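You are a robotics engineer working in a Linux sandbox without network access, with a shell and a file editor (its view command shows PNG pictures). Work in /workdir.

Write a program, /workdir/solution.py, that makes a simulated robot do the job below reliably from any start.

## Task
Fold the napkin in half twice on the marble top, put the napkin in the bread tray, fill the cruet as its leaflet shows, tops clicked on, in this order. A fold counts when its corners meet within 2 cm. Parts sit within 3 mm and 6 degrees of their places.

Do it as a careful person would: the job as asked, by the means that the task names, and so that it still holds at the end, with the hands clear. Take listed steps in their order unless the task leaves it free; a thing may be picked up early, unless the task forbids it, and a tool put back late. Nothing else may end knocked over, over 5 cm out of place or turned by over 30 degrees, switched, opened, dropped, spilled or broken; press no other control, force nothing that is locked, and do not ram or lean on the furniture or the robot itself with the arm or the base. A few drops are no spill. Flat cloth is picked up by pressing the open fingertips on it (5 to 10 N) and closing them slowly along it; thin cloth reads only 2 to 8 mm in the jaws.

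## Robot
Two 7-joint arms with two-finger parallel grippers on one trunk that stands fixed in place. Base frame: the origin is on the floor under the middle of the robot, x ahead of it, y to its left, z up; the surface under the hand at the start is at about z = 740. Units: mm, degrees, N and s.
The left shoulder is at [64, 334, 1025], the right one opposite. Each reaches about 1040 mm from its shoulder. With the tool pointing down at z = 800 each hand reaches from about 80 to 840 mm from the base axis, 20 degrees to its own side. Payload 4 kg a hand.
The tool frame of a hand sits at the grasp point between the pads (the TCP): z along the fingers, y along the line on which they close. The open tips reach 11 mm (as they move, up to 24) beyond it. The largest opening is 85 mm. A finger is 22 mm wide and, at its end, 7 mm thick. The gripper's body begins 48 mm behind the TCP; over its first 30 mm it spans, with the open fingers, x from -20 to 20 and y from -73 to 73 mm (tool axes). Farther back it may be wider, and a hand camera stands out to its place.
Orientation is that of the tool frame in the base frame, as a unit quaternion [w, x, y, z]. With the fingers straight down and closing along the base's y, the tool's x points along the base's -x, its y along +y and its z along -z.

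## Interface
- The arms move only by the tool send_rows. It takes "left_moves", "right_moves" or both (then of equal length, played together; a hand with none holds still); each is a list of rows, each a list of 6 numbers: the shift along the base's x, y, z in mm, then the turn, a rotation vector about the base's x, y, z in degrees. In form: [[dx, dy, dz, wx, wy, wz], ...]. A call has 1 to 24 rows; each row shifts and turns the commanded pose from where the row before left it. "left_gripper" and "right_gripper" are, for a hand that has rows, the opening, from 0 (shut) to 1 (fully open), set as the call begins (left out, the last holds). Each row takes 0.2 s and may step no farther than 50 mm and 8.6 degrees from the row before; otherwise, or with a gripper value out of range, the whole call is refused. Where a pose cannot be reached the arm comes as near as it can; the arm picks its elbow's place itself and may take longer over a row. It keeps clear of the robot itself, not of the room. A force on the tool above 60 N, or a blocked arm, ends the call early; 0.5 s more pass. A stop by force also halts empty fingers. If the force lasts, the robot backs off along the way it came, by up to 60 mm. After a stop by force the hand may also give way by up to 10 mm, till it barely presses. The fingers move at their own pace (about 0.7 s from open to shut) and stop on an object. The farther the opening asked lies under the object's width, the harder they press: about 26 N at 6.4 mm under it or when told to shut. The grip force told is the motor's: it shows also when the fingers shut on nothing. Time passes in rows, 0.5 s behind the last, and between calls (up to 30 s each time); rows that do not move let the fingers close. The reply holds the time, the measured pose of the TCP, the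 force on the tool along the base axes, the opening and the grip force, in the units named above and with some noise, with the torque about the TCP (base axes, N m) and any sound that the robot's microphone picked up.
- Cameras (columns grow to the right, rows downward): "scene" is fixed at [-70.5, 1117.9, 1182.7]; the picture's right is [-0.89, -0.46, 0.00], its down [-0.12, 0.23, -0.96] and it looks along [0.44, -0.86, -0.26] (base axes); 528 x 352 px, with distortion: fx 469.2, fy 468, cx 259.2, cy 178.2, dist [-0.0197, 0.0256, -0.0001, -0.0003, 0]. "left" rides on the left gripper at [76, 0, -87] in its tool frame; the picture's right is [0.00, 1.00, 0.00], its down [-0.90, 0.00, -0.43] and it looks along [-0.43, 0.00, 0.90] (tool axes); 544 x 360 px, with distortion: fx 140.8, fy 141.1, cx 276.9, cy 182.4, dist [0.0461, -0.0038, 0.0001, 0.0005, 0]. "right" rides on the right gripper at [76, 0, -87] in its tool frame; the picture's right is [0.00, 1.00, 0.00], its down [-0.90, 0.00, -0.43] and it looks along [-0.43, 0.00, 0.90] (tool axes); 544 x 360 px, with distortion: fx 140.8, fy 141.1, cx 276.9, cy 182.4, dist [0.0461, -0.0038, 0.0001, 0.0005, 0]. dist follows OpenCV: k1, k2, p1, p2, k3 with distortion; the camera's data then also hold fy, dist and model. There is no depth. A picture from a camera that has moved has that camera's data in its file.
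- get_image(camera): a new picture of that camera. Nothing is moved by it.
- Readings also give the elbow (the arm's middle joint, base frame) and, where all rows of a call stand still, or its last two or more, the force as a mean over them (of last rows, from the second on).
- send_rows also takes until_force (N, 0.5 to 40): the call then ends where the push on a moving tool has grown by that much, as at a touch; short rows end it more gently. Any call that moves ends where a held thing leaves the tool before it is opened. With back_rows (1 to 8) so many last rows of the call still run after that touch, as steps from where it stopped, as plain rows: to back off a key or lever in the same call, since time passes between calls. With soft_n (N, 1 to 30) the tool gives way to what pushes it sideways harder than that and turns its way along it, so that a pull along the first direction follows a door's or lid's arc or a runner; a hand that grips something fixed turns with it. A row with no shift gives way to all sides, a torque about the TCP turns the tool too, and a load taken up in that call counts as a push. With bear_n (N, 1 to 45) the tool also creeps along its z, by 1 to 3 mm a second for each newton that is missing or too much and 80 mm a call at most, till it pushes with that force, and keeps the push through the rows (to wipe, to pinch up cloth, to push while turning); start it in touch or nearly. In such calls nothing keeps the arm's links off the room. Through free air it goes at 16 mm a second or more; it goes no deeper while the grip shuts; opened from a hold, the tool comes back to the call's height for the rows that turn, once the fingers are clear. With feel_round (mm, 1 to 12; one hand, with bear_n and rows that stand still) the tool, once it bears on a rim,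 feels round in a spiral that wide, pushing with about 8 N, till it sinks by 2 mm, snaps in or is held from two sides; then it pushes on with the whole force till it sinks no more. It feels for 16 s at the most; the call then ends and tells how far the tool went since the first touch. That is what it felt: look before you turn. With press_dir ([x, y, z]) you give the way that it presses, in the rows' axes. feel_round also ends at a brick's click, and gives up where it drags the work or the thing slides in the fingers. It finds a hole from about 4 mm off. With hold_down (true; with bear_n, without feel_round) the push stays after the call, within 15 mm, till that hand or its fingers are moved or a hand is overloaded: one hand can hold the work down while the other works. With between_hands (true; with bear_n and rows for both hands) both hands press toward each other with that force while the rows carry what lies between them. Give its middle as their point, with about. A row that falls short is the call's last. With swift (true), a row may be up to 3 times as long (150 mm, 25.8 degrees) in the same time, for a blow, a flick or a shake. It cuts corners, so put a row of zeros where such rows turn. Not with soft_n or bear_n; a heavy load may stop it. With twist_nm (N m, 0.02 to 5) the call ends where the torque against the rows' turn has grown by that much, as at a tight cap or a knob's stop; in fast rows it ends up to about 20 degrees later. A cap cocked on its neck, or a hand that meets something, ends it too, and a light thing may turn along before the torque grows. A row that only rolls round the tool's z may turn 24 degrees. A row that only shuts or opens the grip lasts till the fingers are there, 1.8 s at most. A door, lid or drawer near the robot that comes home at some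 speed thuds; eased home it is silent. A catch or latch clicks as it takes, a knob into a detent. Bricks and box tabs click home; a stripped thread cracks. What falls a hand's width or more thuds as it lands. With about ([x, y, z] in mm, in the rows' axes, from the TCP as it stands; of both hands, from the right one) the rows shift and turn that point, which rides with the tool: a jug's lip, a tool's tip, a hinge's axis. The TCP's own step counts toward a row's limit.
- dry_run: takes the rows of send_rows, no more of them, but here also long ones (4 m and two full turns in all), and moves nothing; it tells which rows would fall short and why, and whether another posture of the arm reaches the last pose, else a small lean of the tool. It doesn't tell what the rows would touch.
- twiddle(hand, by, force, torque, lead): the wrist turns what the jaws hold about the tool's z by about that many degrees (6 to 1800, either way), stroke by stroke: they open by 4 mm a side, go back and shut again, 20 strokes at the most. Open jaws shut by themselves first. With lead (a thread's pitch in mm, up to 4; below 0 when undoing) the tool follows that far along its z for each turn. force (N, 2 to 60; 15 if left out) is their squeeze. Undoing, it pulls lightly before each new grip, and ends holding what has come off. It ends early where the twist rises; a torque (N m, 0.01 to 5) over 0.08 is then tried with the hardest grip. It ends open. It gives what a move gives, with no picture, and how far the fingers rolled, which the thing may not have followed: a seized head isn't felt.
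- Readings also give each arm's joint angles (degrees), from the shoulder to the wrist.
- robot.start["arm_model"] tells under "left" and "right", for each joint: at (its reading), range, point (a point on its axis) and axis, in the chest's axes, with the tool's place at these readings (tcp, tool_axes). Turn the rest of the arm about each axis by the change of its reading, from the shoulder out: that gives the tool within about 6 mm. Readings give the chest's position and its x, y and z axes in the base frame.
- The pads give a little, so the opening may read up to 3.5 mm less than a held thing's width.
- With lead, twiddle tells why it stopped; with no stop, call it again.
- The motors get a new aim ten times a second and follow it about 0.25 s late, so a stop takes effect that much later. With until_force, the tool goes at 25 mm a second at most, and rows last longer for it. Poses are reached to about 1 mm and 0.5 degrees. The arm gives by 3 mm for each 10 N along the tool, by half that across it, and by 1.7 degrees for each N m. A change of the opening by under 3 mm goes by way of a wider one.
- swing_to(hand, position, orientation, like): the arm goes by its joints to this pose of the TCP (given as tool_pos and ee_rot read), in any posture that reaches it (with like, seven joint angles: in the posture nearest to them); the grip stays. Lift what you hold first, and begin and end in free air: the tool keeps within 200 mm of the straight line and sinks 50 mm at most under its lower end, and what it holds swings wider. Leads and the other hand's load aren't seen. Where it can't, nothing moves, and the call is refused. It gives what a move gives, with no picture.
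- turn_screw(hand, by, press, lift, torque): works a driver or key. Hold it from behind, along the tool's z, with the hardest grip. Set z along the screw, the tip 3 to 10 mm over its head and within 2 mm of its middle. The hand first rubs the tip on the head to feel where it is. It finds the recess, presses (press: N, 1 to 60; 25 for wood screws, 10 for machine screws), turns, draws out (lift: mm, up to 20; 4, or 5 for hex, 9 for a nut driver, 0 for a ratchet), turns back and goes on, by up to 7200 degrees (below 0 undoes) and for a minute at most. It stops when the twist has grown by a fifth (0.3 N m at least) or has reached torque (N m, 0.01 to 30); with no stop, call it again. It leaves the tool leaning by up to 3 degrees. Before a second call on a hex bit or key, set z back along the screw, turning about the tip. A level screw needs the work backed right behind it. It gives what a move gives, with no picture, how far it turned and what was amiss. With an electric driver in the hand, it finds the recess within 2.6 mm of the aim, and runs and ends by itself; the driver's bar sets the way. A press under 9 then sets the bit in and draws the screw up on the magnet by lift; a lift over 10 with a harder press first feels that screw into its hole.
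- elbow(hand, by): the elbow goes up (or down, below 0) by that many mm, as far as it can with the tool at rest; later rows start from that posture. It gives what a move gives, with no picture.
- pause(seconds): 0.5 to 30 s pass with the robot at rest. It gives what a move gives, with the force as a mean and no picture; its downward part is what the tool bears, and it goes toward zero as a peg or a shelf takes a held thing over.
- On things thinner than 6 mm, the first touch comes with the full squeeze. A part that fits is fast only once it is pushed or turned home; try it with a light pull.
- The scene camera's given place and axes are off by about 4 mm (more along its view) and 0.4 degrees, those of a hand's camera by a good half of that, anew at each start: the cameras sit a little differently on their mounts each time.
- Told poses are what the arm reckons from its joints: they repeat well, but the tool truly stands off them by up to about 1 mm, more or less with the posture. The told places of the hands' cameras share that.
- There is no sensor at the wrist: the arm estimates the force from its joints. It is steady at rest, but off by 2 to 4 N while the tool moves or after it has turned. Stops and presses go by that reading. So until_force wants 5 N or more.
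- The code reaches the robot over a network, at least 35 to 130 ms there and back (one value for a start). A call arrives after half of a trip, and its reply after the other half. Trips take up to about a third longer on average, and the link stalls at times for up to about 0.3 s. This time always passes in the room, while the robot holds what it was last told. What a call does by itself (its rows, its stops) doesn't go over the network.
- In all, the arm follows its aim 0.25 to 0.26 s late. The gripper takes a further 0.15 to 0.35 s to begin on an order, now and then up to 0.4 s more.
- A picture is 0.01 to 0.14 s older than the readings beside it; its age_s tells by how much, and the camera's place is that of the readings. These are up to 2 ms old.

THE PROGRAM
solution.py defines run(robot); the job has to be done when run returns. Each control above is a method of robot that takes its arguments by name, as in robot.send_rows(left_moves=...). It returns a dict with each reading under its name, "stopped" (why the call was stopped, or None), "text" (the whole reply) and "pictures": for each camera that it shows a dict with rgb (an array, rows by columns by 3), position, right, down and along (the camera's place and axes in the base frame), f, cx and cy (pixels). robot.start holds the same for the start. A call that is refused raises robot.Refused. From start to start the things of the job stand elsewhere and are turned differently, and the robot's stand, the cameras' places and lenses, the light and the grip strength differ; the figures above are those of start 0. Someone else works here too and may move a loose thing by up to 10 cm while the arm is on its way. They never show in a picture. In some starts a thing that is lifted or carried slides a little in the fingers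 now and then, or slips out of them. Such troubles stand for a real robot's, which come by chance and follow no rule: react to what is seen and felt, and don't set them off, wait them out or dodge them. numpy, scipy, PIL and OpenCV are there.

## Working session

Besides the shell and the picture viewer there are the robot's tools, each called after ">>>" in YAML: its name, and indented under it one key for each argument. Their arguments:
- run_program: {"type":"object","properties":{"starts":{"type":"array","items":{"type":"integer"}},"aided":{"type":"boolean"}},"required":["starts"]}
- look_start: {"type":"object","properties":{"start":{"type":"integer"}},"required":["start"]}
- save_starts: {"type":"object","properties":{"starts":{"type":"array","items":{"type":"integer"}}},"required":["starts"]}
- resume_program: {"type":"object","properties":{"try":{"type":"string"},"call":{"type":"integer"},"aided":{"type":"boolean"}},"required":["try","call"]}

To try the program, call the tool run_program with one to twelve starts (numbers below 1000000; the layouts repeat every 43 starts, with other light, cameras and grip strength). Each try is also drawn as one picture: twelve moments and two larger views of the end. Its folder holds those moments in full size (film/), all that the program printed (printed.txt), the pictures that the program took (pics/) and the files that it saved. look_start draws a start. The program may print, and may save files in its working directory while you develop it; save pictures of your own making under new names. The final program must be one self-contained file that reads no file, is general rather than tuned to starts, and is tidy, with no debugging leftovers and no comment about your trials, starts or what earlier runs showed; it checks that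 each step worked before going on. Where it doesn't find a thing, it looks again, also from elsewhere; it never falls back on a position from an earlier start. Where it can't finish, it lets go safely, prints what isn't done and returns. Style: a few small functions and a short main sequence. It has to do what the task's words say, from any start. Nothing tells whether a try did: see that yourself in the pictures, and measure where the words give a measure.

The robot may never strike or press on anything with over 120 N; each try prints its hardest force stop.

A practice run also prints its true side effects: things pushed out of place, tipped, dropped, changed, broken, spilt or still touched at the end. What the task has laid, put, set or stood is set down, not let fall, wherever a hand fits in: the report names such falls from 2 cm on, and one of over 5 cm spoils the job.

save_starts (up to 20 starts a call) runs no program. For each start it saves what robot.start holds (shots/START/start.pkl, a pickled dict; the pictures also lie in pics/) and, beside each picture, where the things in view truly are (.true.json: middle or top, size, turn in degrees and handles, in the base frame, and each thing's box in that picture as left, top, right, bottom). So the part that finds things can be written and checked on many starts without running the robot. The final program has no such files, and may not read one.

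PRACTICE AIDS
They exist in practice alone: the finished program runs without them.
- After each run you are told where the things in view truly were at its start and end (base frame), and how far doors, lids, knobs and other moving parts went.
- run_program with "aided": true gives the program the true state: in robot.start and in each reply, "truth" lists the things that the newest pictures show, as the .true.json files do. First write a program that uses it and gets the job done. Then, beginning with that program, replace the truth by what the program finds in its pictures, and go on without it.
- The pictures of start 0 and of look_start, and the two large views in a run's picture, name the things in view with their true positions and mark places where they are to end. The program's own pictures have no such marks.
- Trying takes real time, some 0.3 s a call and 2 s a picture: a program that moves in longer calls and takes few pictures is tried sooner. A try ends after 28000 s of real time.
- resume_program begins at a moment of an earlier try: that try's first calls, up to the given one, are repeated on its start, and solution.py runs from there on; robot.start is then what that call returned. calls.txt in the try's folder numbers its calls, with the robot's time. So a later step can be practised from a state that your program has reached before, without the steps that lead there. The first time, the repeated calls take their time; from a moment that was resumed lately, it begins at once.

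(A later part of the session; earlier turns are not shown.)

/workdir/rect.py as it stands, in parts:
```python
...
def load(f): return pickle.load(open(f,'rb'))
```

```bash
cd /workdir; cat > ds.py <<'EOF'
import pickle,glob,numpy as np,cv2
exec(open('dev/core.py').read())
np.set_printoptions(precision=1,suppress=True,linewidth=200)
def loadrun(R):
    L=[pickle.load(open(f,'rb')) for f in sorted(glob.glob(R+'/p*.pkl'))]
    return [l[0] for l in L],L[-1][1]
def runs(pat): return sorted(glob.glob('runs/'+pat),key=lambda r:(r[:8],int(r.split('start')[1])))
def tile(ims,nc,out='v/a.png'):
    ims=list(ims); h=max(i.shape[0] for i in ims); w=max(i.shape[1] for i in ims)
    ims=[np.pad(i,((0,h-i.shape[0]),(0,w-i.shape[1]),(0,0))) for i in ims]; ims+=[ims[0]*0]*(-len(ims)%nc)
    cv2.imwrite(out,np.vstack([np.hstack(ims[i:i+nc]) for i in range(0,len(ims),nc)])[...,::-1])
EOF
python3 - <<'EOF'
from ds import *
ims=[]
for R in runs('021*'):
    V,T=loadrun(R); im=V[1]['rgb'].copy(); cv2.putText(im,R.split('start')[1],(3,20),0,.7,(255,0,0),2); ims.append(im)
tile(ims,3)
EOF
```

```text
(no output)
```

View /workdir/v/a.png

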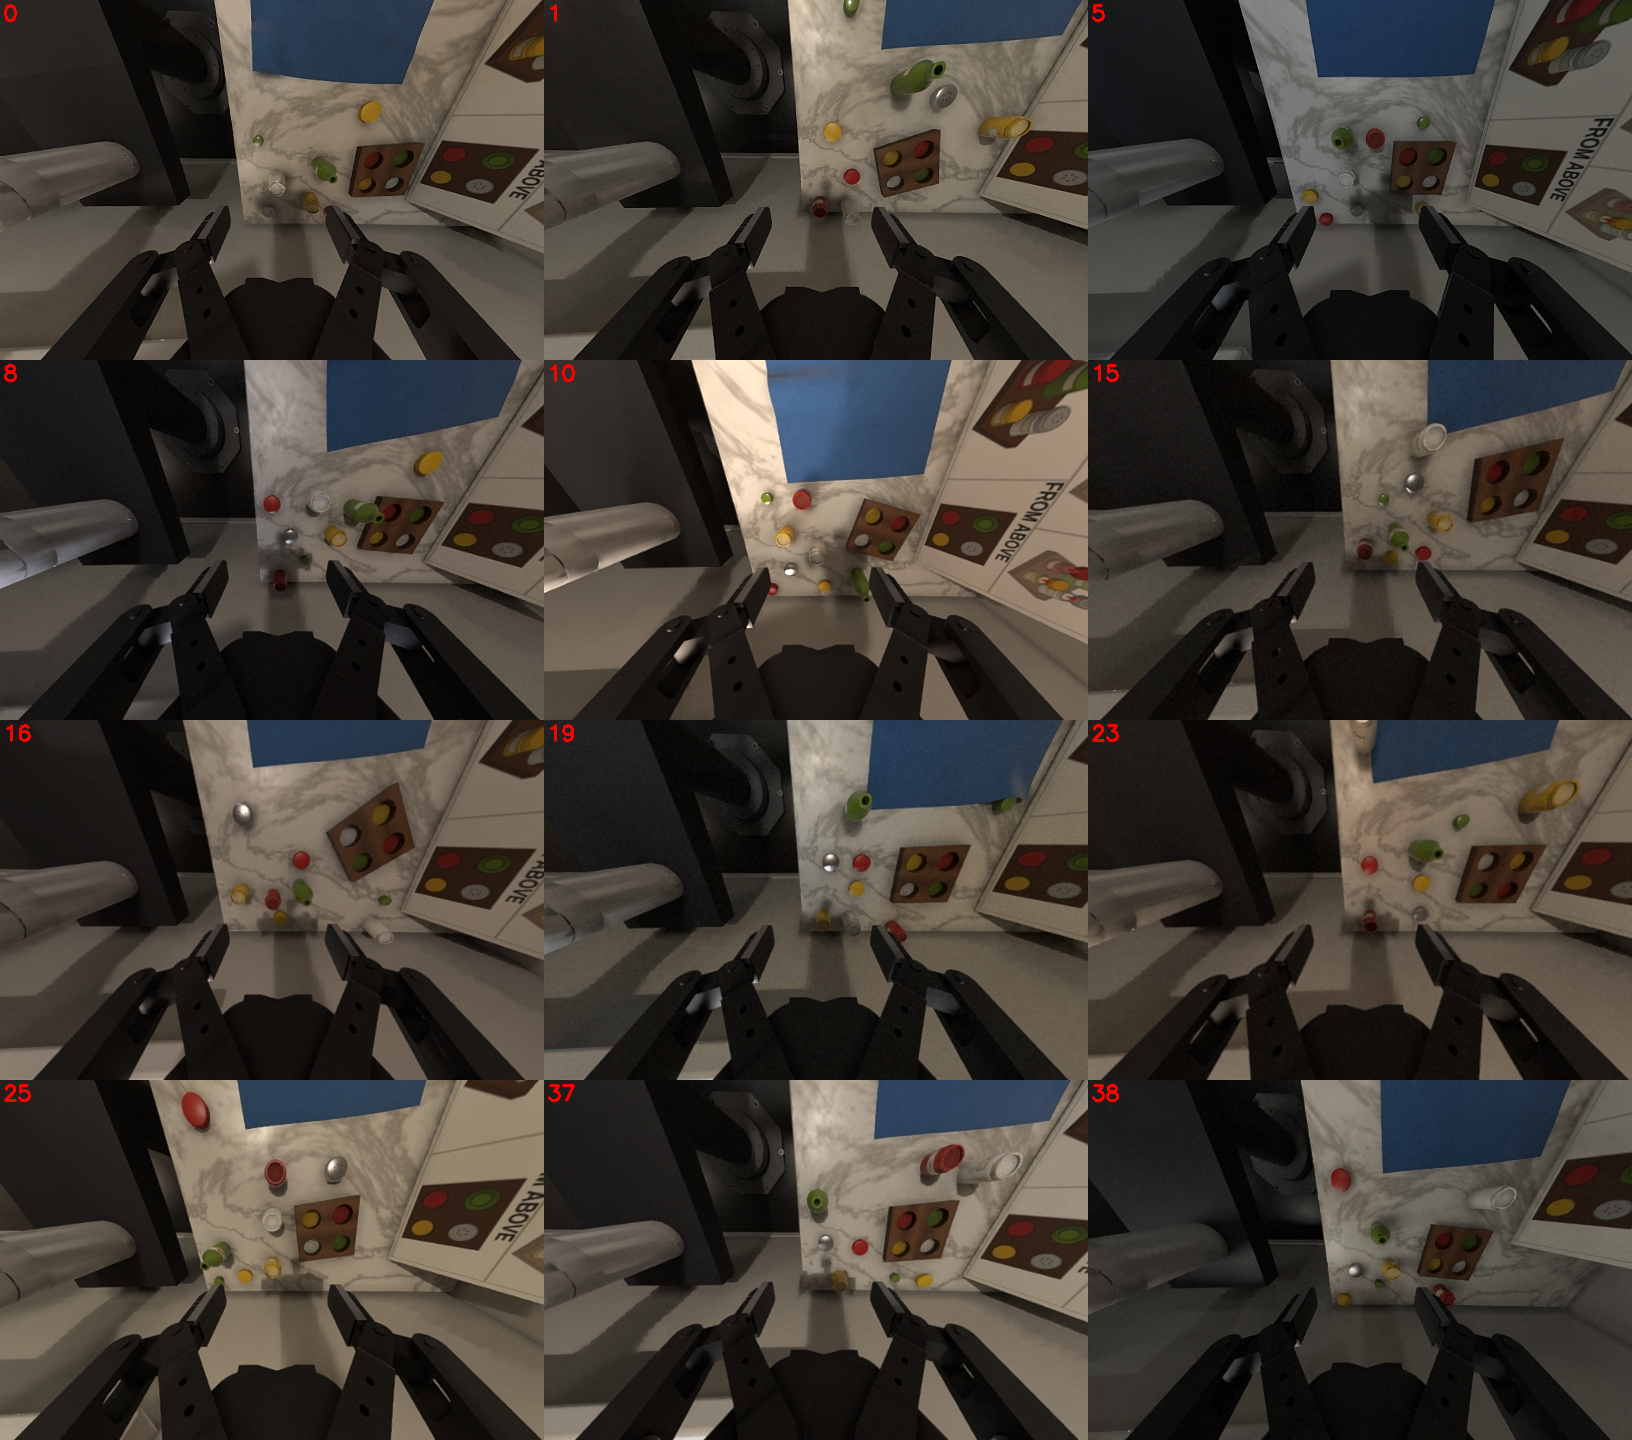

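```bash
cd /workdir && ls . dev runs | head -150 && cat dev/core.py dev/dbg.py mk.py ds.py
```

```text
.:
dev
ds.py
last.sh
lay.py
m2.py
mk.py
mont.py
pics
pr.sh
rect.py
runs
shots
solution.py
start0
t1.py
t2.py
tr.py
up.py
v
var.sh

dev:
base.py
cl.py
cl2.py
core.py
dbg.py
e1.py
e10.py
e11.py
e2.py
e3.py
e4.py
e5.py
e6.py
e7.py
e8.py
e9.py

runs:
004_start0
005_start4
006_start4
008_start133
008_start4
008_start47
008_start90
009_start133
009_start4
009_start47
009_start90
010_start133
010_start176
010_start219
010_start262
010_start305
010_start4
010_start47
010_start90
011_start133
011_start176
011_start219
011_start4
011_start47
011_start90
012_start133
012_start176
012_start219
012_start4
012_start47
012_start90
013_start133
014_start133
015_start133
016_start133
016_start176
016_start219
016_start262
016_start305
016_start4
016_start47
016_start90
017_start133
017_start176
017_start219
017_start262
017_start305
017_start4
017_start47
017_start90
018_start133
018_start176
018_start219
018_start4
018_start47
018_start90
019_start4
020_start4
020_start90
021_start0
021_start1
021_start10
021_start15
021_start16
021_start19
021_start23
021_start25
021_start37
021_start38
021_start5
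021_start8
"""Fold the napkin twice, lay it in the bread tray, fill the cruet and click its tops on.

Lengths are in mm and angles in degrees, in the base frame. A pose is (x, y, z, yaw, lean):
the tool points down, is turned by yaw and leans about the line on which its fingers close.
"""
from collections import namedtuple

import cv2
import numpy as np
from scipy.optimize import least_squares
from scipy.spatial.transform import Rotation

TABLE = 740.0
UP = np.array([0.0, 0.0, 1.0])
BOTH = ("left", "right")
SHOULDER = {"left": np.array([64, 334, 1025]), "right": np.array([64, -334, 1025])}
HOME = {"left": (450, 300, 1000, -90, 0), "right": (450, -300, 1000, -90, 0)}
HOME_JOINTS = {"left": [4, 14, 0, 99, 0, 67, -94], "right": [4, 14, 0, 99, 0, 67, 86]}


class GiveUp(Exception):
    """A step can't be done."""


# ---------------------------------------------------------------- motion

def heading(angle):
    """The level unit vector at this angle from the x axis."""
    return np.array([np.cos(np.radians(angle)), np.sin(np.radians(angle))])


def bearing(vector):
    return np.degrees(np.arctan2(vector[1], vector[0]))


def orientation(pose):
    return Rotation.from_euler("ZY", [pose[3], pose[4] + 180], degrees=True)


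def tip_length(gap):
    """How far the fingertips reach beyond the TCP at this opening."""
    return 24 - 13 * (max(gap - 10, 0) / 75) ** 2


class Rig:
    """The robot, with the pose that each hand was last told and its latest readings."""

    def __init__(self, robot):
        self.robot, self.state = robot, robot.start
        self.aim, self.turn = {}, {}
        self.camera_shift = {hand: np.zeros(3) for hand in BOTH}

    def call(self, control, **arguments):
        self.state = getattr(self.robot, control)(**arguments)
        return self.state

    def position(self, hand):
        return np.array(self.state[hand + "_tool_pos"], float)

    def rotation(self, hand):
        return Rotation.from_quat(np.roll(self.state[hand + "_ee_rot"], -1))

    def gap(self, hand):
        return self.state[hand + "_finger_gap"]

    def sync(self, hand):
        self.aim[hand] = np.r_[self.position(hand), self.aim[hand][3:]]
        self.turn[hand] = self.rotation(hand)

    def swing_home(self, hand):
        """Bring the arm to its home pose with the elbow up, clear of the wall."""
        self.call("swing_to", hand=hand, position=list(HOME[hand][:3]), like=HOME_JOINTS[hand],
                  orientation=np.roll(orientation(HOME[hand]).as_quat(), 1).tolist())
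        self.aim[hand] = np.array(HOME[hand], float)
        self.sync(hand)

    def follow(self, paths, gap=None, **options):
        """Take each hand through its poses, one a row. Returns why it stopped, or None."""
        for first in range(0, len(next(iter(paths.values()))), 24):
            for hand, poses in paths.items():
                rows = options[hand + "_moves"] = []
                for pose in poses[first:first + 24]:
                    turn = (orientation(pose) * self.turn[hand].inv()).as_rotvec(degrees=True)
                    rows.append(np.r_[pose[:3] - self.aim[hand][:3], turn].tolist())
                    self.aim[hand], self.turn[hand] = np.array(pose, float), orientation(pose)
                if gap is not None:
                    options[hand + "_gripper"] = float(np.clip(gap / 85, 0, 1))
            stopped = self.call("send_rows", **options)["stopped"]
            if stopped:
                for hand in paths:
                    self.sync(hand)
                    self.aim[hand][3:] = self.angles(hand)
                return stopped
        return None

    def angles(self, hand):
        """The measured yaw and lean, the yaw counted as the wrist's range has it."""
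        axes = self.rotation(hand).as_matrix()
        middle = bearing(self.position(hand) - SHOULDER[hand]) - 180
        yaw = (bearing(axes[:, 1]) - 90 - middle + 180) % 360 - 180 + middle
        return yaw, np.degrees(np.arcsin(axes[2, 0]))

    def move(self, goals, step=40, rows=1, **options):
        """Take each hand straight to its goal; what a goal leaves out stays as it is."""
        ways = {hand: np.r_[goal, self.aim[hand][len(goal):]] - self.aim[hand] for hand, goal in goals.items()}
        for way in ways.values():
            rows = max(rows, int(max(np.linalg.norm(way[:3]) / step, np.linalg.norm(way[3:]) / 7)) + 1)
        share = np.arange(1, rows + 1)[:, None] / rows
        return self.follow({hand: self.aim[hand] + share * way for hand, way in ways.items()}, **options)

    def go(self, hand, goal, **options):
        return self.move({hand: goal}, **options)

    def shift(self, hands, by=(0, 0, 0), **options):
        return self.move({hand: self.aim[hand][:3] + by for hand in hands}, **options)

    def level(self, hands, z, **options):
        return self.move({hand: np.r_[self.aim[hand][:2], z] for hand in hands}, **options)

    def picture(self, hand):
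        view = dict(self.robot.get_image(camera=hand)["pictures"][hand])
        view["axes"] = np.array([view["right"], view["down"], view["along"]], float)
        view["tool"], view["gap"] = (self.position(hand), self.rotation(hand)), self.gap(hand)
        view["position"] = view["position"] + self.rotation(hand).apply(self.camera_shift[hand])
        return view

# ---- dev hooks
import pickle
np.set_printoptions(precision=1,suppress=True,linewidth=200)
T={}; _n=[0]; MAXJ=[0,0]
_call,_pic,_init=Rig.call,Rig.picture,Rig.__init__
def note(r):
    for t in r.get('truth') or []: T[t['name']]=t
def init(s,robot): _init(s,robot); note(robot.start)
def call(s,c,**k):
    r=_call(s,c,**k); note(r)
    if c=='send_rows' and len(s.aim)==2:
        for i,h in enumerate(BOTH): MAXJ[i]=max(MAXJ[i],abs(r[h+'_joint angles'][2]))
    if r['stopped'] and 'as was asked' not in r['stopped']: print('  #STOP',r['clock'],r['stopped'][:110])
    for l in r['text'].split('\n'):
        if not l.startswith(('left','right','clock','chest','truth','stop','hardest','heard: snap')): print('  #TXT',r['clock'],l[:200])
    return r
def pic(s,h):
    g=s.robot.get_image
    v=_pic(s,h); _n[0]+=1
    pickle.dump((v,dict(T),h,s.state['clock']),open(f'p{_n[0]:03d}.pkl','wb'))
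    return v
class _R:
    def __init__(s,r): s.r=r; s.start=r.start; s.Refused=r.Refused
    def __getattr__(s,n): return getattr(s.r,n)
    def get_image(s,**k): r=s.r.get_image(**k); note(r); return r
def init(s,robot): _init(s,_R(robot)); note(robot.start)
Rig.call,Rig.picture,Rig.__init__=call,pic,init
# mk.py files... : concatenates dev files into solution.py, with a table from start readings to start numbers
import sys,glob,pickle,os
tab={}
for f in glob.glob('shots/*/start.pkl'):
    d=pickle.load(open(f,'rb')); tab[tuple(d['left_tool_pos']+d['right_tool_pos'])]=int(f.split('/')[1])
src=''.join(open('dev/'+f+'.py').read()+'\n' for f in sys.argv[1:])
src+=f"\nTAB={tab!r}\ndef which(robot):\n    k=np.array(robot.start['left_tool_pos']+robot.start['right_tool_pos'])\n    return TAB[min(TAB,key=lambda t:np.abs(k-t).sum())]\n"
open('solution.py','w').write(src)
import pickle,glob,numpy as np,cv2
exec(open('dev/core.py').read())
np.set_printoptions(precision=1,suppress=True,linewidth=200)
def loadrun(R):
    L=[pickle.load(open(f,'rb')) for f in sorted(glob.glob(R+'/p*.pkl'))]
    return [l[0] for l in L],L[-1][1]
def runs(pat): return sorted(glob.glob('runs/'+pat),key=lambda r:(r[:8],int(r.split('start')[1])))
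def tile(ims,nc,out='v/a.png'):
    ims=list(ims); h=max(i.shape[0] for i in ims); w=max(i.shape[1] for i in ims)
    ims=[np.pad(i,((0,h-i.shape[0]),(0,w-i.shape[1]),(0,0))) for i in ims]; ims+=[ims[0]*0]*(-len(ims)%nc)
    cv2.imwrite(out,np.vstack([np.hstack(ims[i:i+nc]) for i in range(0,len(ims),nc)])[...,::-1])
```

```bash
cd /workdir && cat dev/cl.py dev/cl2.py dev/e8.py dev/e10.py dev/e11.py
```

```text
LR=('left','right')
def unit(v): return v/np.linalg.norm(v)
def flat(v): return unit(v*[1,1,0])
def corners(b): return np.array(b.T['napkin']['own_corners'])
def nap(b,tag=''):
    n=b.T['napkin']; print(tag,'NAP',np.array(n['own_corners']).astype(int).tolist(),n['top_z'],n['lies_open'],{k:v for k,v in n.items() if k not in('name','own_corners','top_z','lies_open','corners','box','centre')})
def tipz(gap): return 24-13*(max(gap-10,0)/75)**2
def sh(b,hs,tag):
    for h in hs:
        l=b.last; print('  ',tag,l['clock'],h,b.pos(h),'dz',round(b.pos(h)[2]-b.cmd[h][0][2],1),'F',l[h+'_contact_force'],'gap',l[h+'_finger_gap'],l[h+'_grasp_force'])
def pinch(b,P,R,gap=40,press=2.4,steps=3,z=741.5,shift=None):
    hs=list(P)
    b.move({h:(np.r_[P[h][:2],800],R[h]) for h in hs},grip=gap/85)
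    b.move({h:(np.r_[P[h][:2],z+tipz(gap)+5],R[h]) for h in hs},n=3)
    sh(b,hs,'above')
    b.move({h:(np.r_[P[h][:2],z+tipz(gap)-press],R[h]) for h in hs},n=3)
    sh(b,hs,'press')
    for g in np.linspace(gap,0,steps+1)[1:]:
        b.move({h:(np.r_[P[h][:2]+(0 if shift is None else shift[:2]*(gap-g)/2),z+tipz(g)-press],R[h]) for h in hs},n=2,grip=g/85)
    b.by(hs,[0,0,0],n=2)
    sh(b,hs,'shut')
def arc(b,B,R,height,n=16,split=None):
    hs=list(B); A={h:b.cmd[h] for h in hs}; path={h:[] for h in hs}
    for k in range(1,n+1):
        s=(1-np.cos(np.pi*k/n))/2
        for h in hs:
            p=A[h][0]+(B[h]-A[h][0])*s; p[2]+=height*np.sin(np.pi*k/n); path[h].append((p,rv((R[h]*A[h][1].inv()).as_rotvec(degrees=True)*k/n)*A[h][1]))
    if split:
        b.path({h:path[h][:n//2] for h in hs}); split()
        b.path({h:path[h][n//2:] for h in hs})
    else: b.path(path)
def sh(b,hs,tag):
    if tag in('lifted',): print('  ',tag,[(b.last[h+'_finger_gap'],b.last[h+'_grasp_force']) for h in hs])
def err(b,tag,u,pairs=((0,3),(1,2))):
    c=corners(b); v=np.cross(UP,u); M=np.array([u,v,UP])
    print(tag,[np.round(M@(c[i]-c[j])).astype(int).tolist() for i,j in pairs],b.T['napkin']['top_z'],b.T['napkin']['lies_open'])
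P4=((1,2),(0,2),(3,2))
def sh(b,hs,tag):
    if tag in('lifted',): print('  ',tag,[(b.last[h+'_finger_gap'],b.last[h+'_grasp_force']) for h in hs])
def err(b,tag,u,pairs=((0,3),(1,2))):
    c=corners(b); v=np.cross(UP,u); M=np.array([u,v,UP])
    print(tag,[np.round(M@(c[i]-c[j])).astype(int).tolist() for i,j in pairs],b.T['napkin']['top_z'],b.T['napkin']['lies_open'])
def laydown(b,B,n=16):
    A={h:b.cmd[h] for h in B}
    b.path({h:[(np.r_[(A[h][0]+(B[h]-A[h][0])*np.sin(np.pi/2*k/n))[:2],B[h][2]+(A[h][0][2]-B[h][2])*(1+np.cos(np.pi*k/n))/2],A[h][1]) for k in range(1,n+1)] for h in B})
def sweep(b,hs,u,g,tip,L):
    b.by(hs,[0,0,0],n=3,grip=g/85)
    b.by(hs,(tip+tipz(g)-b.cmd[hs[0]][0][2])*UP,n=2)
    b.by(hs,L*u,n=8); b.by(hs,[0,0,30],n=3)
def fold1(b,iv=58,lift=130,back=26):
    b.swing('right',[450,-150,950],down(-90))
    b.swing('left',[450,200,950],down(-90))
    c=corners(b)
    u=flat(c[3]-c[0]+c[2]-c[1]); v=np.cross(UP,u); a=np.degrees(np.arctan2(u[1],u[0]))
    pinch(b,{'left':c[0]+14*u-iv*v,'right':c[1]+14*u+iv*v},{'left':down(a-90),'right':down(a-90)},gap=38,z=740)
    b.move({'left':(b.cmd['left'][0]+20*UP+6*v,None),'right':(b.cmd['right'][0]+20*UP-6*v,None)},n=3,grip=0)
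    b.by(LR,(lift-20)*UP,step=15)
    c=corners(b); m=(c[2]+c[3])/2; w=(b.cmd['left'][0]-b.cmd['right'][0])@v/2
    laydown(b,{'left':m+w*v+30*UP-back*u,'right':m-w*v+30*UP-back*u})
    sweep(b,LR,u,20,747,42)
    b.by(LR,[0,0,80],n=3); err(b,'fold1',u)
    b.go('right',[450,-250,1000])
def fold2(b):
    c=corners(b); v=flat(c[3]-c[2]); u=np.cross(v,UP); a=np.degrees(np.arctan2(u[1],u[0])); L=['left']
    b.go('left',np.r_[c[3][:2],900]-70*u,down(a-180))
    pinch(b,{'left':c[3]-70*u-17*v},{'left':down(a-180)},gap=42,z=739.5)
    b.by(L,20*UP,n=3,grip=0); b.by(L,110*UP,step=15); g=b.last['left_finger_gap']
    c=corners(b); laydown(b,{'left':c[2]-70*u+33*v+34*UP})
    sweep(b,L,-v,22,751,42)
    b.by(L,[0,0,80],n=3); err(b,f'fold2 {g}',u,P4)
    return u,v,a
def spread(b):
    c=corners(b); return int(max(np.linalg.norm(p-q) for p in c for q in c))
def run(robot):
    b=Bot(robot); L=['left']; s=which(robot); h='left'
    gap,inn,z,H,D={4:(64,18,736,80,150),47:(64,18,736,120,150),90:(64,18,736,240,230),133:(56,13,736,80,200),176:(76,24,736,100,150),219:(64,18,736,240,0)}[s]; print(gap,inn,z,H,D)
    fold1(b); u,v,a=fold2(b)
    K=np.array(b.T['napkin']['corners']); n=unit(v-u); e=K[np.argmax(K@n)]; yaw=a-45
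    b.go('left',np.r_[e[:2],860],down(yaw)); p=(e-inn*n)[:2]
    b.go(h,np.r_[p,790],grip=gap/85); b.go(h,np.r_[p,760+tipz(gap)],n=2)
    for g in np.linspace(gap,0,5):
        b.go(h,np.r_[p,z+tipz(g)],n=3,grip=g/85)
    b.by(L,20*UP,n=3,grip=0); sh(b,L,'lifted'); b.by(L,(H-40)*UP,step=15); err(b,'up',u,P4)
    T=b.T['tray']; ta=(T['yaw']-a+45)%90-45-90; n=rv([0,0,ta]).apply(n); tc=np.array(T['top']); r=105-inn; R=down(yaw+ta)
    if D==0:
        b.go(h,np.r_[(tc-r*n)[:2],b.cmd[h][0][2]],R,step=20); b.go(h,np.r_[(tc-r*n)[:2],745+24+r+85],step=15)
        laydown(b,{h:tc+r*n+28*UP})
    else:
        b.go(h,np.r_[(tc-D*n)[:2],b.cmd[h][0][2]],R,step=12)
        if H>200: b.go(h,np.r_[(tc-D*n)[:2],740+24+r+85],step=15)
        b.go(h,np.r_[(tc-100*n)[:2],830],step=12); err(b,'rim',u,P4); b.go(h,np.r_[(tc+(r-20)*n)[:2],800],step=12); b.go(h,tc+r*n+28*UP,R,step=10)
    err(b,'laid',u,P4)
    b.by(L,[0,0,0],n=3,grip=30/85); b.by(L,[0,0,60],n=3); b.go(h,tc+200*UP+40*n); b.pic('left'); err(b,'done',u,P4); print('SPREAD',spread(b))
WELL={'cheese':(-33,-33),'chilli':(-33,33),'salt':(33,-33),'oil':(33,33)}
V={'cheese':('cheese pot','cheese pot lid',42,54),'chilli':('chilli pot','chilli pot lid',42,54),'salt':('salt shaker','shaker top',52,70),'oil':('oil bottle','bottle cap',62,102)}
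def st(b,n):
    t=b.T[n]; return [t['centre'],t['tilt'],t['foot_top_z']]
def push(b,h,z,f,step=2):
    r=b.go(h,np.r_[b.cmd[h][0][:2],z],step=step,until_force=f); print('     z',b.pos(h)[2],b.last[h+'_contact_force'],b.last[h+'_finger_gap']); return r
def run(robot):
    b=Bot(robot); h='right'; s=which(robot); off={4:(0,0),47:(1.2,1.2),90:(3,0)}[s]
    b.swing('left',[400,300,1000],down(90))
    b.swing(h,[450,-250,1000],down(-90)); b.pic(h)
    S=b.T['cruet stand']; a=S['yaw']+90
    for top in (0,1):
        for k,(vn,tn,g,H) in V.items():
            n=tn if top else vn; p=np.array(b.T[n]['centre'])[:2]; d=rv([0,0,a]).apply(WELL[k]+(0,)); w=(S['centre']+d)[:2]
            yaw=np.degrees(np.arctan2(d[1],d[0])); yaw=(yaw+180)%180-180
            W=24 if n=='bottle cap' else 41; gz=741.5+tipz(W) if top else 740+g
            b.go(h,np.r_[p,930],down(-90),grip=(W+16)/85); b.go(h,np.r_[p,gz],step=25); b.by([h],[0,0,0],n=3,grip=0); print(n,'gap',b.last[h+'_finger_gap'],b.last[h+'_grasp_force'])
            b.go(h,np.r_[p,930]); 
            if top: w=np.array(b.T[vn]['centre'])[:2]
            R=down(yaw); w=w+R.apply(off+(0,))[:2]
            b.go(h,np.r_[w,930],R)
            z0=gz+(6+H if top else 22)
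            b.go(h,np.r_[w,z0+6],step=25); print('   ',st(b,n),'w',w,'z0',z0)
            push(b,h,z0-25,8); print('   ',st(b,n))
            push(b,h,z0-30,25); print('   ',st(b,n))
            b.by([h],[0,0,0],n=3,grip=(W+12)/85); b.go(h,np.r_[w,930]); print('   ',st(b,n),b.T['cruet stand']['centre'])
    b.go(h,[600,-300,900],down(-90)); b.pic(h)
def run(robot):
    r=Rig(robot); r.swing_home('left'); r.swing_home('right')
    r.picture('left'); r.picture('right')
    r.go('left',(520,0,1000)); r.picture('left'); r.go('left',HOME['left'])
    for p in [(330,-230,890,-90),(330,-380,890,-90),(630,-380,890,-90),(630,-230,890,-90),(630,-200,890,-180),(630,-380,890,-180),(480,-380,890,-180),(480,-200,890,-180),(330,-200,890,-180),(330,-380,890,-180)]:
        r.go('right',p); r.picture('right')
    print(MAXJ)
```

```bash
cd /workdir && cat dev/base.py rect.py tr.py; python3 - <<'E'
from ds import *
V,T=loadrun('runs/021_start0')
for k,t in T.items(): print(k,t)
print({k:(v if k!='rgb' else v.shape) for k,v in V[1].items()})
E
```

```text
import numpy as np, cv2, pickle, time
from scipy.spatial.transform import Rotation as Rot
np.set_printoptions(precision=1,suppress=True,linewidth=200)
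DOWN = Rot.from_quat([0,1,0,0])
UP=np.array([0,0,1.])
def down(yaw=0,pitch=0): return Rot.from_euler('z',yaw,degrees=True)*Rot.from_euler('y',pitch,degrees=True)*DOWN
def rv(v): return Rot.from_rotvec(np.array(v,float),degrees=True)
class Arm:
    def __init__(s,start,h):
        m=start['arm_model'][h]; c=np.array(start['chest position'])
        s.q0=np.array(m['at']); s.pt=np.array(m['point'])+c; s.ax=np.array(m['axis']); s.ax/=np.linalg.norm(s.ax,axis=1)[:,None]
        s.tcp=np.array(m['tcp'])+c; s.R=Rot.from_matrix(np.array(m['tool_axes']).T).as_matrix(); s.rng=np.array(m['range'])
    def fk(s,q):
        R=np.eye(3);t=np.zeros(3);P=[];A=[]
        for p,a,d in zip(s.pt,s.ax,np.radians(q-s.q0)):
            P.append(R@p+t);A.append(R@a)
            Q=cv2.Rodrigues(a*d)[0]; t=t+R@(p-Q@p); R=R@Q
        return R@s.tcp+t,R@s.R,np.array(P),np.array(A)
    def ik(s,p,R,j3=0):
        sh=s.pt[1]; sg=s.ax[0][2]
        az=np.degrees(np.arctan2(p[1]-sh[1],p[0]-sh[0]))
        best=None
        for q7 in (-120,0,120):
            q=np.array([sg*az,35,j3,80,0,65,q7],float)
            for i in range(60):
                t,Q,P,A=s.fk(q)
                e=np.r_[(p-t)/300,Rot.from_matrix(R.as_matrix()@Q.T).as_rotvec()]
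                if np.linalg.norm(e)<1e-3: break
                J=np.vstack([np.cross(A,t-P).T/300,A.T]); J[:,2]=0
                dq=J.T@np.linalg.solve(J@J.T+1e-3*np.eye(6),e); q+=np.degrees(dq)*min(1,0.4/np.abs(dq).max())
            q=(q+180)%360-180
            if np.linalg.norm(e)<1e-3 and q[3]>0: return q
        return None
def project(c,P):
    P=np.asarray(P,float)-c['position']; z=P@c['along']; x=P@c['right']/z; y=P@c['down']/z
    k1,k2,p1,p2,k3=c['dist']; r=x*x+y*y; g=1+r*(k1+r*(k2+r*k3))
    return np.stack([c['f']*(x*g+2*p1*x*y+p2*(r+2*x*x))+c['cx'],c['fy']*(y*g+p1*(r+2*y*y)+2*p2*x*y)+c['cy']],-1)
def rays(c,uv):
    K=np.array([[c['f'],0,c['cx']],[0,c['fy'],c['cy']],[0,0,1]])
    n=cv2.undistortPointsIter(np.array(uv,float).reshape(-1,1,2),K,np.array(c['dist'],float),None,None,(3,50,1e-6))[:,0]
    return n[:,:1]*c['right']+n[:,1:]*c['down']+c['along']
def onplane(c,uv,z):
    d=rays(c,uv); return c['position']+d*((z-c['position'][2])/d[:,2])[:,None]
class Bot:
    def __init__(s,robot):
        s.r=robot; s.last=robot.start; s.n=0; s.T={}
        s.arm={h:Arm(robot.start,h) for h in ('left','right')} if 'arm_model' in robot.start else {}
        s.cmd={h:(s.pos(h),s.rot(h)) for h in ('left','right')}
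        s.note(robot.start)
    def note(s,r):
        for t in r.get('truth') or []: s.T[t['name']]=t
    def pos(s,h): return np.array(s.last[h+'_tool_pos'],float)
    def rot(s,h):
        w,x,y,z=s.last[h+'_ee_rot']; return Rot.from_quat([x,y,z,w])
    def sync(s,*hs):
        for h in hs: s.cmd[h]=(s.pos(h),s.rot(h))
    def call(s,name,**k):
        r=getattr(s.r,name)(**k)
        if 'left_tool_pos' in r: s.last=r
        s.note(r)
        if r['stopped']: print('STOP',r['stopped'])
        for l in r['text'].split('\n'):
            if not l.startswith(('left','right','clock','chest','truth')): print('   TXT',l[:300])
        return r
    def path(s,paths,grip=None,**k):
        """paths: {hand:[(p,R),...]} one row each"""
        n=len(next(iter(paths.values())))
        for i in range(0,n,24):
            a={}
            for h,P in paths.items():
                rows=[];p0,R0=s.cmd[h]
                for p,R in P[i:i+24]:
                    rows.append([float(x) for x in np.r_[p-p0,(R*R0.inv()).as_rotvec(degrees=True)]]);p0,R0=p,R
                a[h+'_moves']=rows; s.cmd[h]=(p0,R0)
                if grip is not None: a[h+'_gripper']=float(grip)
            r=s.call('send_rows',**a,**k)
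            if r['stopped'] or 'bear_n' in k or 'soft_n' in k: s.sync(*paths)
            if r['stopped']: break
        return r
    def move(s,goals,grip=None,step=40,n=1,**k):
        D={}
        for h,(p,R) in goals.items():
            p0,R0=s.cmd[h]; D[h]=(np.array(p,float)-p0,((R if R is not None else R0)*R0.inv()).as_rotvec(degrees=True))
            n=max(n,int(np.ceil(max(np.linalg.norm(D[h][0])/step,np.linalg.norm(D[h][1])/8))))
        return s.path({h:[(s.cmd[h][0]+d*(i+1)/n,rv(w*(i+1)/n)*s.cmd[h][1]) for i in range(n)] for h,(d,w) in D.items()},grip,**k)
    def go(s,h,p,R=None,**k): return s.move({h:(p,R)},**k)
    def by(s,hs,d,**k): return s.move({h:(s.cmd[h][0]+d,None) for h in hs},**k)
    def swing(s,h,p,R,like=None):
        x,y,z,w=R.as_quat(); p=np.array(p,float)
        if like is None: like=s.arm[h].ik(p,R)
        r=s.call('swing_to',hand=h,position=[float(v) for v in p],orientation=[float(v) for v in (w,x,y,z)],like=[float(v) for v in like])
        s.sync(h); return r
    def pic(s,c,name=None):
        r=s.r.get_image(camera=c); p=r['pictures'][c]; s.note(r)
        s.n+=1
        pickle.dump((p,r.get('truth'),{k:v for k,v in s.last.items() if k!='pictures'}),open(f'p{s.n:03d}_{name or c}.pkl','wb'))
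        return p
    def show(s,h,tag=''):
        l=s.last; print(tag,l['clock'],h,l[h+'_tool_pos'],'F',l[h+'_contact_force'],'gap',l[h+'_finger_gap'],l[h+'_grasp_force'],'J',np.round(l[h+'_joint angles']),'E',l[h+'_elbow'])
import sys; sys.path.insert(0,'dev')
from base import *
def planeview(c,o,u,v,ur,vr,s=3,grid=20):
    U,V=np.meshgrid(np.arange(ur[0],ur[1],1/s),np.arange(vr[1],vr[0],-1/s))
    P=np.array(o,float)+U[...,None]*np.array(u,float)+V[...,None]*np.array(v,float)
    uv=project(c,P).astype(np.float32)
    im=cv2.remap(c['rgb'][...,::-1].copy(),uv[...,0],uv[...,1],cv2.INTER_CUBIC)
    im=np.clip(255*(im/np.percentile(im,99))**0.7,0,255).astype(np.uint8)
    if grid:
        for a in range(int(np.ceil(ur[0]/grid))*grid,int(ur[1]),grid):
            x=int((a-ur[0])*s); im[::3,x]=(0,255,255); cv2.putText(im,str(a),(x+2,12),0,.35,(0,255,0))
        for a in range(int(np.ceil(vr[0]/grid))*grid,int(vr[1]),grid):
            y=min(int((vr[1]-a)*s),im.shape[0]-1); im[y,::3]=(0,255,255); cv2.putText(im,str(a),(2,y-2),0,.35,(0,255,0))
    return im
def load(f): return pickle.load(open(f,'rb'))
import json,glob,pickle,numpy as np
def truth(s):
    T={}
    for c in ['scene','right','left']:
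        for t in json.load(open(f'shots/{s}/pics/000_{c}.true.json'))['things']:
            T[t['name']]=t
    return T
def start(s): return pickle.load(open(f'shots/{s}/start.pkl','rb'))
napkin {'name': 'napkin', 'centre': [555.0, -18.0, 742.0], 'corners': [[403.0, -151.0, 754.0], [697.0, -172.0, 741.0], [710.0, 123.0, 741.0], [413.0, 131.0, 741.0]], 'top_z': 757.0, 'own_corners': [[413.0, 131.0, 741.0], [403.0, -151.0, 754.0], [697.0, -172.0, 741.0], [710.0, 123.0, 741.0]], 'lies_open': 0.99}
marble top {'name': 'marble top', 'top': [693.0, -65.0, 740.0], 'size': [920.0, 675.0], 'yaw': -90.0}
tray {'name': 'tray', 'top': [596.0, 265.0, 745.0], 'size': [190.0, 190.0], 'yaw': -83.0}
cruet stand {'name': 'cruet stand', 'centre': [712.0, -354.0, 751.0], 'size': [132.0, 132.0, 22.0], 'yaw': -87.0, 'tilt': 0, 'foot_top_z': [740.0, 762.0]}
oil bottle {'name': 'oil bottle', 'centre': [556.0, -334.0, 791.0], 'size': [40.0, 40.0, 102.0], 'yaw': -45.0, 'tilt': 0, 'foot_top_z': [740.0, 842.0]}
salt shaker {'name': 'salt shaker', 'centre': [450.0, -374.0, 775.0], 'size': [40.0, 40.0, 70.0], 'yaw': 77.0, 'tilt': 0, 'foot_top_z': [740.0, 810.0]}
chilli pot {'name': 'chilli pot', 'centre': [608.0, -483.0, 767.0], 'size': [40.0, 40.0, 54.0], 'yaw': -166.0, 'tilt': 0, 'foot_top_z': [740.0, 794.0]}
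cheese pot {'name': 'cheese pot', 'centre': [542.0, -436.0, 767.0], 'size': [40.0, 40.0, 54.0], 'yaw': 86.0, 'tilt': 0, 'foot_top_z': [740.0, 794.0]}
bottle cap {'name': 'bottle cap', 'centre': [405.0, -277.0, 748.0], 'size': [24.0, 24.0, 17.0], 'yaw': -30.0, 'tilt': 0, 'foot_top_z': [740.0, 757.0]}
shaker top {'name': 'shaker top', 'centre': [425.0, -479.0, 749.0], 'size': [41.0, 41.0, 18.0], 'yaw': 171.0, 'tilt': 0, 'foot_top_z': [740.0, 758.0]}
chilli pot lid {'name': 'chilli pot lid', 'centre': [424.0, -122.0, 747.0], 'size': [41.0, 41.0, 14.0], 'yaw': -141.0, 'tilt': 0, 'foot_top_z': [740.0, 754.0]}
cheese pot lid {'name': 'cheese pot lid', 'centre': [646.0, -220.0, 747.0], 'size': [41.0, 41.0, 14.0], 'yaw': 68.0, 'tilt': 0, 'foot_top_z': [740.0, 754.0]}
bread tray {'name': 'bread tray', 'centre': [596.0, 265.0, 757.0], 'size': [200.0, 200.0, 35.0], 'yaw': -83.0, 'tilt': 0, 'foot_top_z': [740.0, 775.0]}
label {'name': 'label', 'centre': [638.0, 498.0, 816.0], 'size': [76.0, 60.0, 0.0], 'yaw': -90.0, 'tilt': 0, 'foot_top_z': [815.0, 816.0]}
mailer right inner wall {'name': 'mailer right inner wall', 'centre': [505.0, 574.0, 741.0], 'handles': [[505.0, 552.0, 741.0]], 'moves': 'turns', 'axis': [-1.0, 0.0, 0.0], 'pivot': [505.0, 604.0, 741.0], 'now': 0.0, 'shut_open': [90.0, 0.0]}
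label feeder {'name': 'label feeder', 'centre': [691.0, 498.0, 777.0], 'size': [120.0, 118.0, 75.0], 'yaw': -90.0, 'tilt': 0, 'foot_top_z': [740.0, 815.0]}
cruet leaflet {'name': 'cruet leaflet', 'centre': [903.0, -231.0, 873.0], 'size': [420.0, 193.0, 265.0], 'yaw': -91.0, 'tilt': 0, 'foot_top_z': [740.0, 1005.0]}
{'position': array([ 449.4, -223.3, 1087. ]), 'right': array([ 1., -0.,  0.]), 'down': array([-0. , -0.9,  0.4]), 'along': array([ 0. , -0.4, -0.9]), 'f': 140.8, 'cx': 276.9, 'cy': 182.4, 'fy': 141.1, 'dist': array([ 0., -0.,  0.,  0.,  0.]), 'model': 'radial', 'age_s': 0.126, 'rgb': (360, 544, 3), 'axes': array([[ 1. , -0. ,  0. ],
       [-0. , -0.9,  0.4],
       [ 0. , -0.4, -0.9]]), 'tool': (array([ 450.1, -300.2, 1000.2]), Rotation.from_matrix(array([[ 0.,  1.,  0.],
                            [ 1.,  0., -0.],
                            [-0.,  0., -1.]]))), 'gap': 85.3}
```

```bash
cd /workdir && python3 - <<'E'
from ds import *
V,T=loadrun('runs/021_start0')
tile([v['rgb'] for v in V[:12]],3)
E
```

```text
(no output)
```

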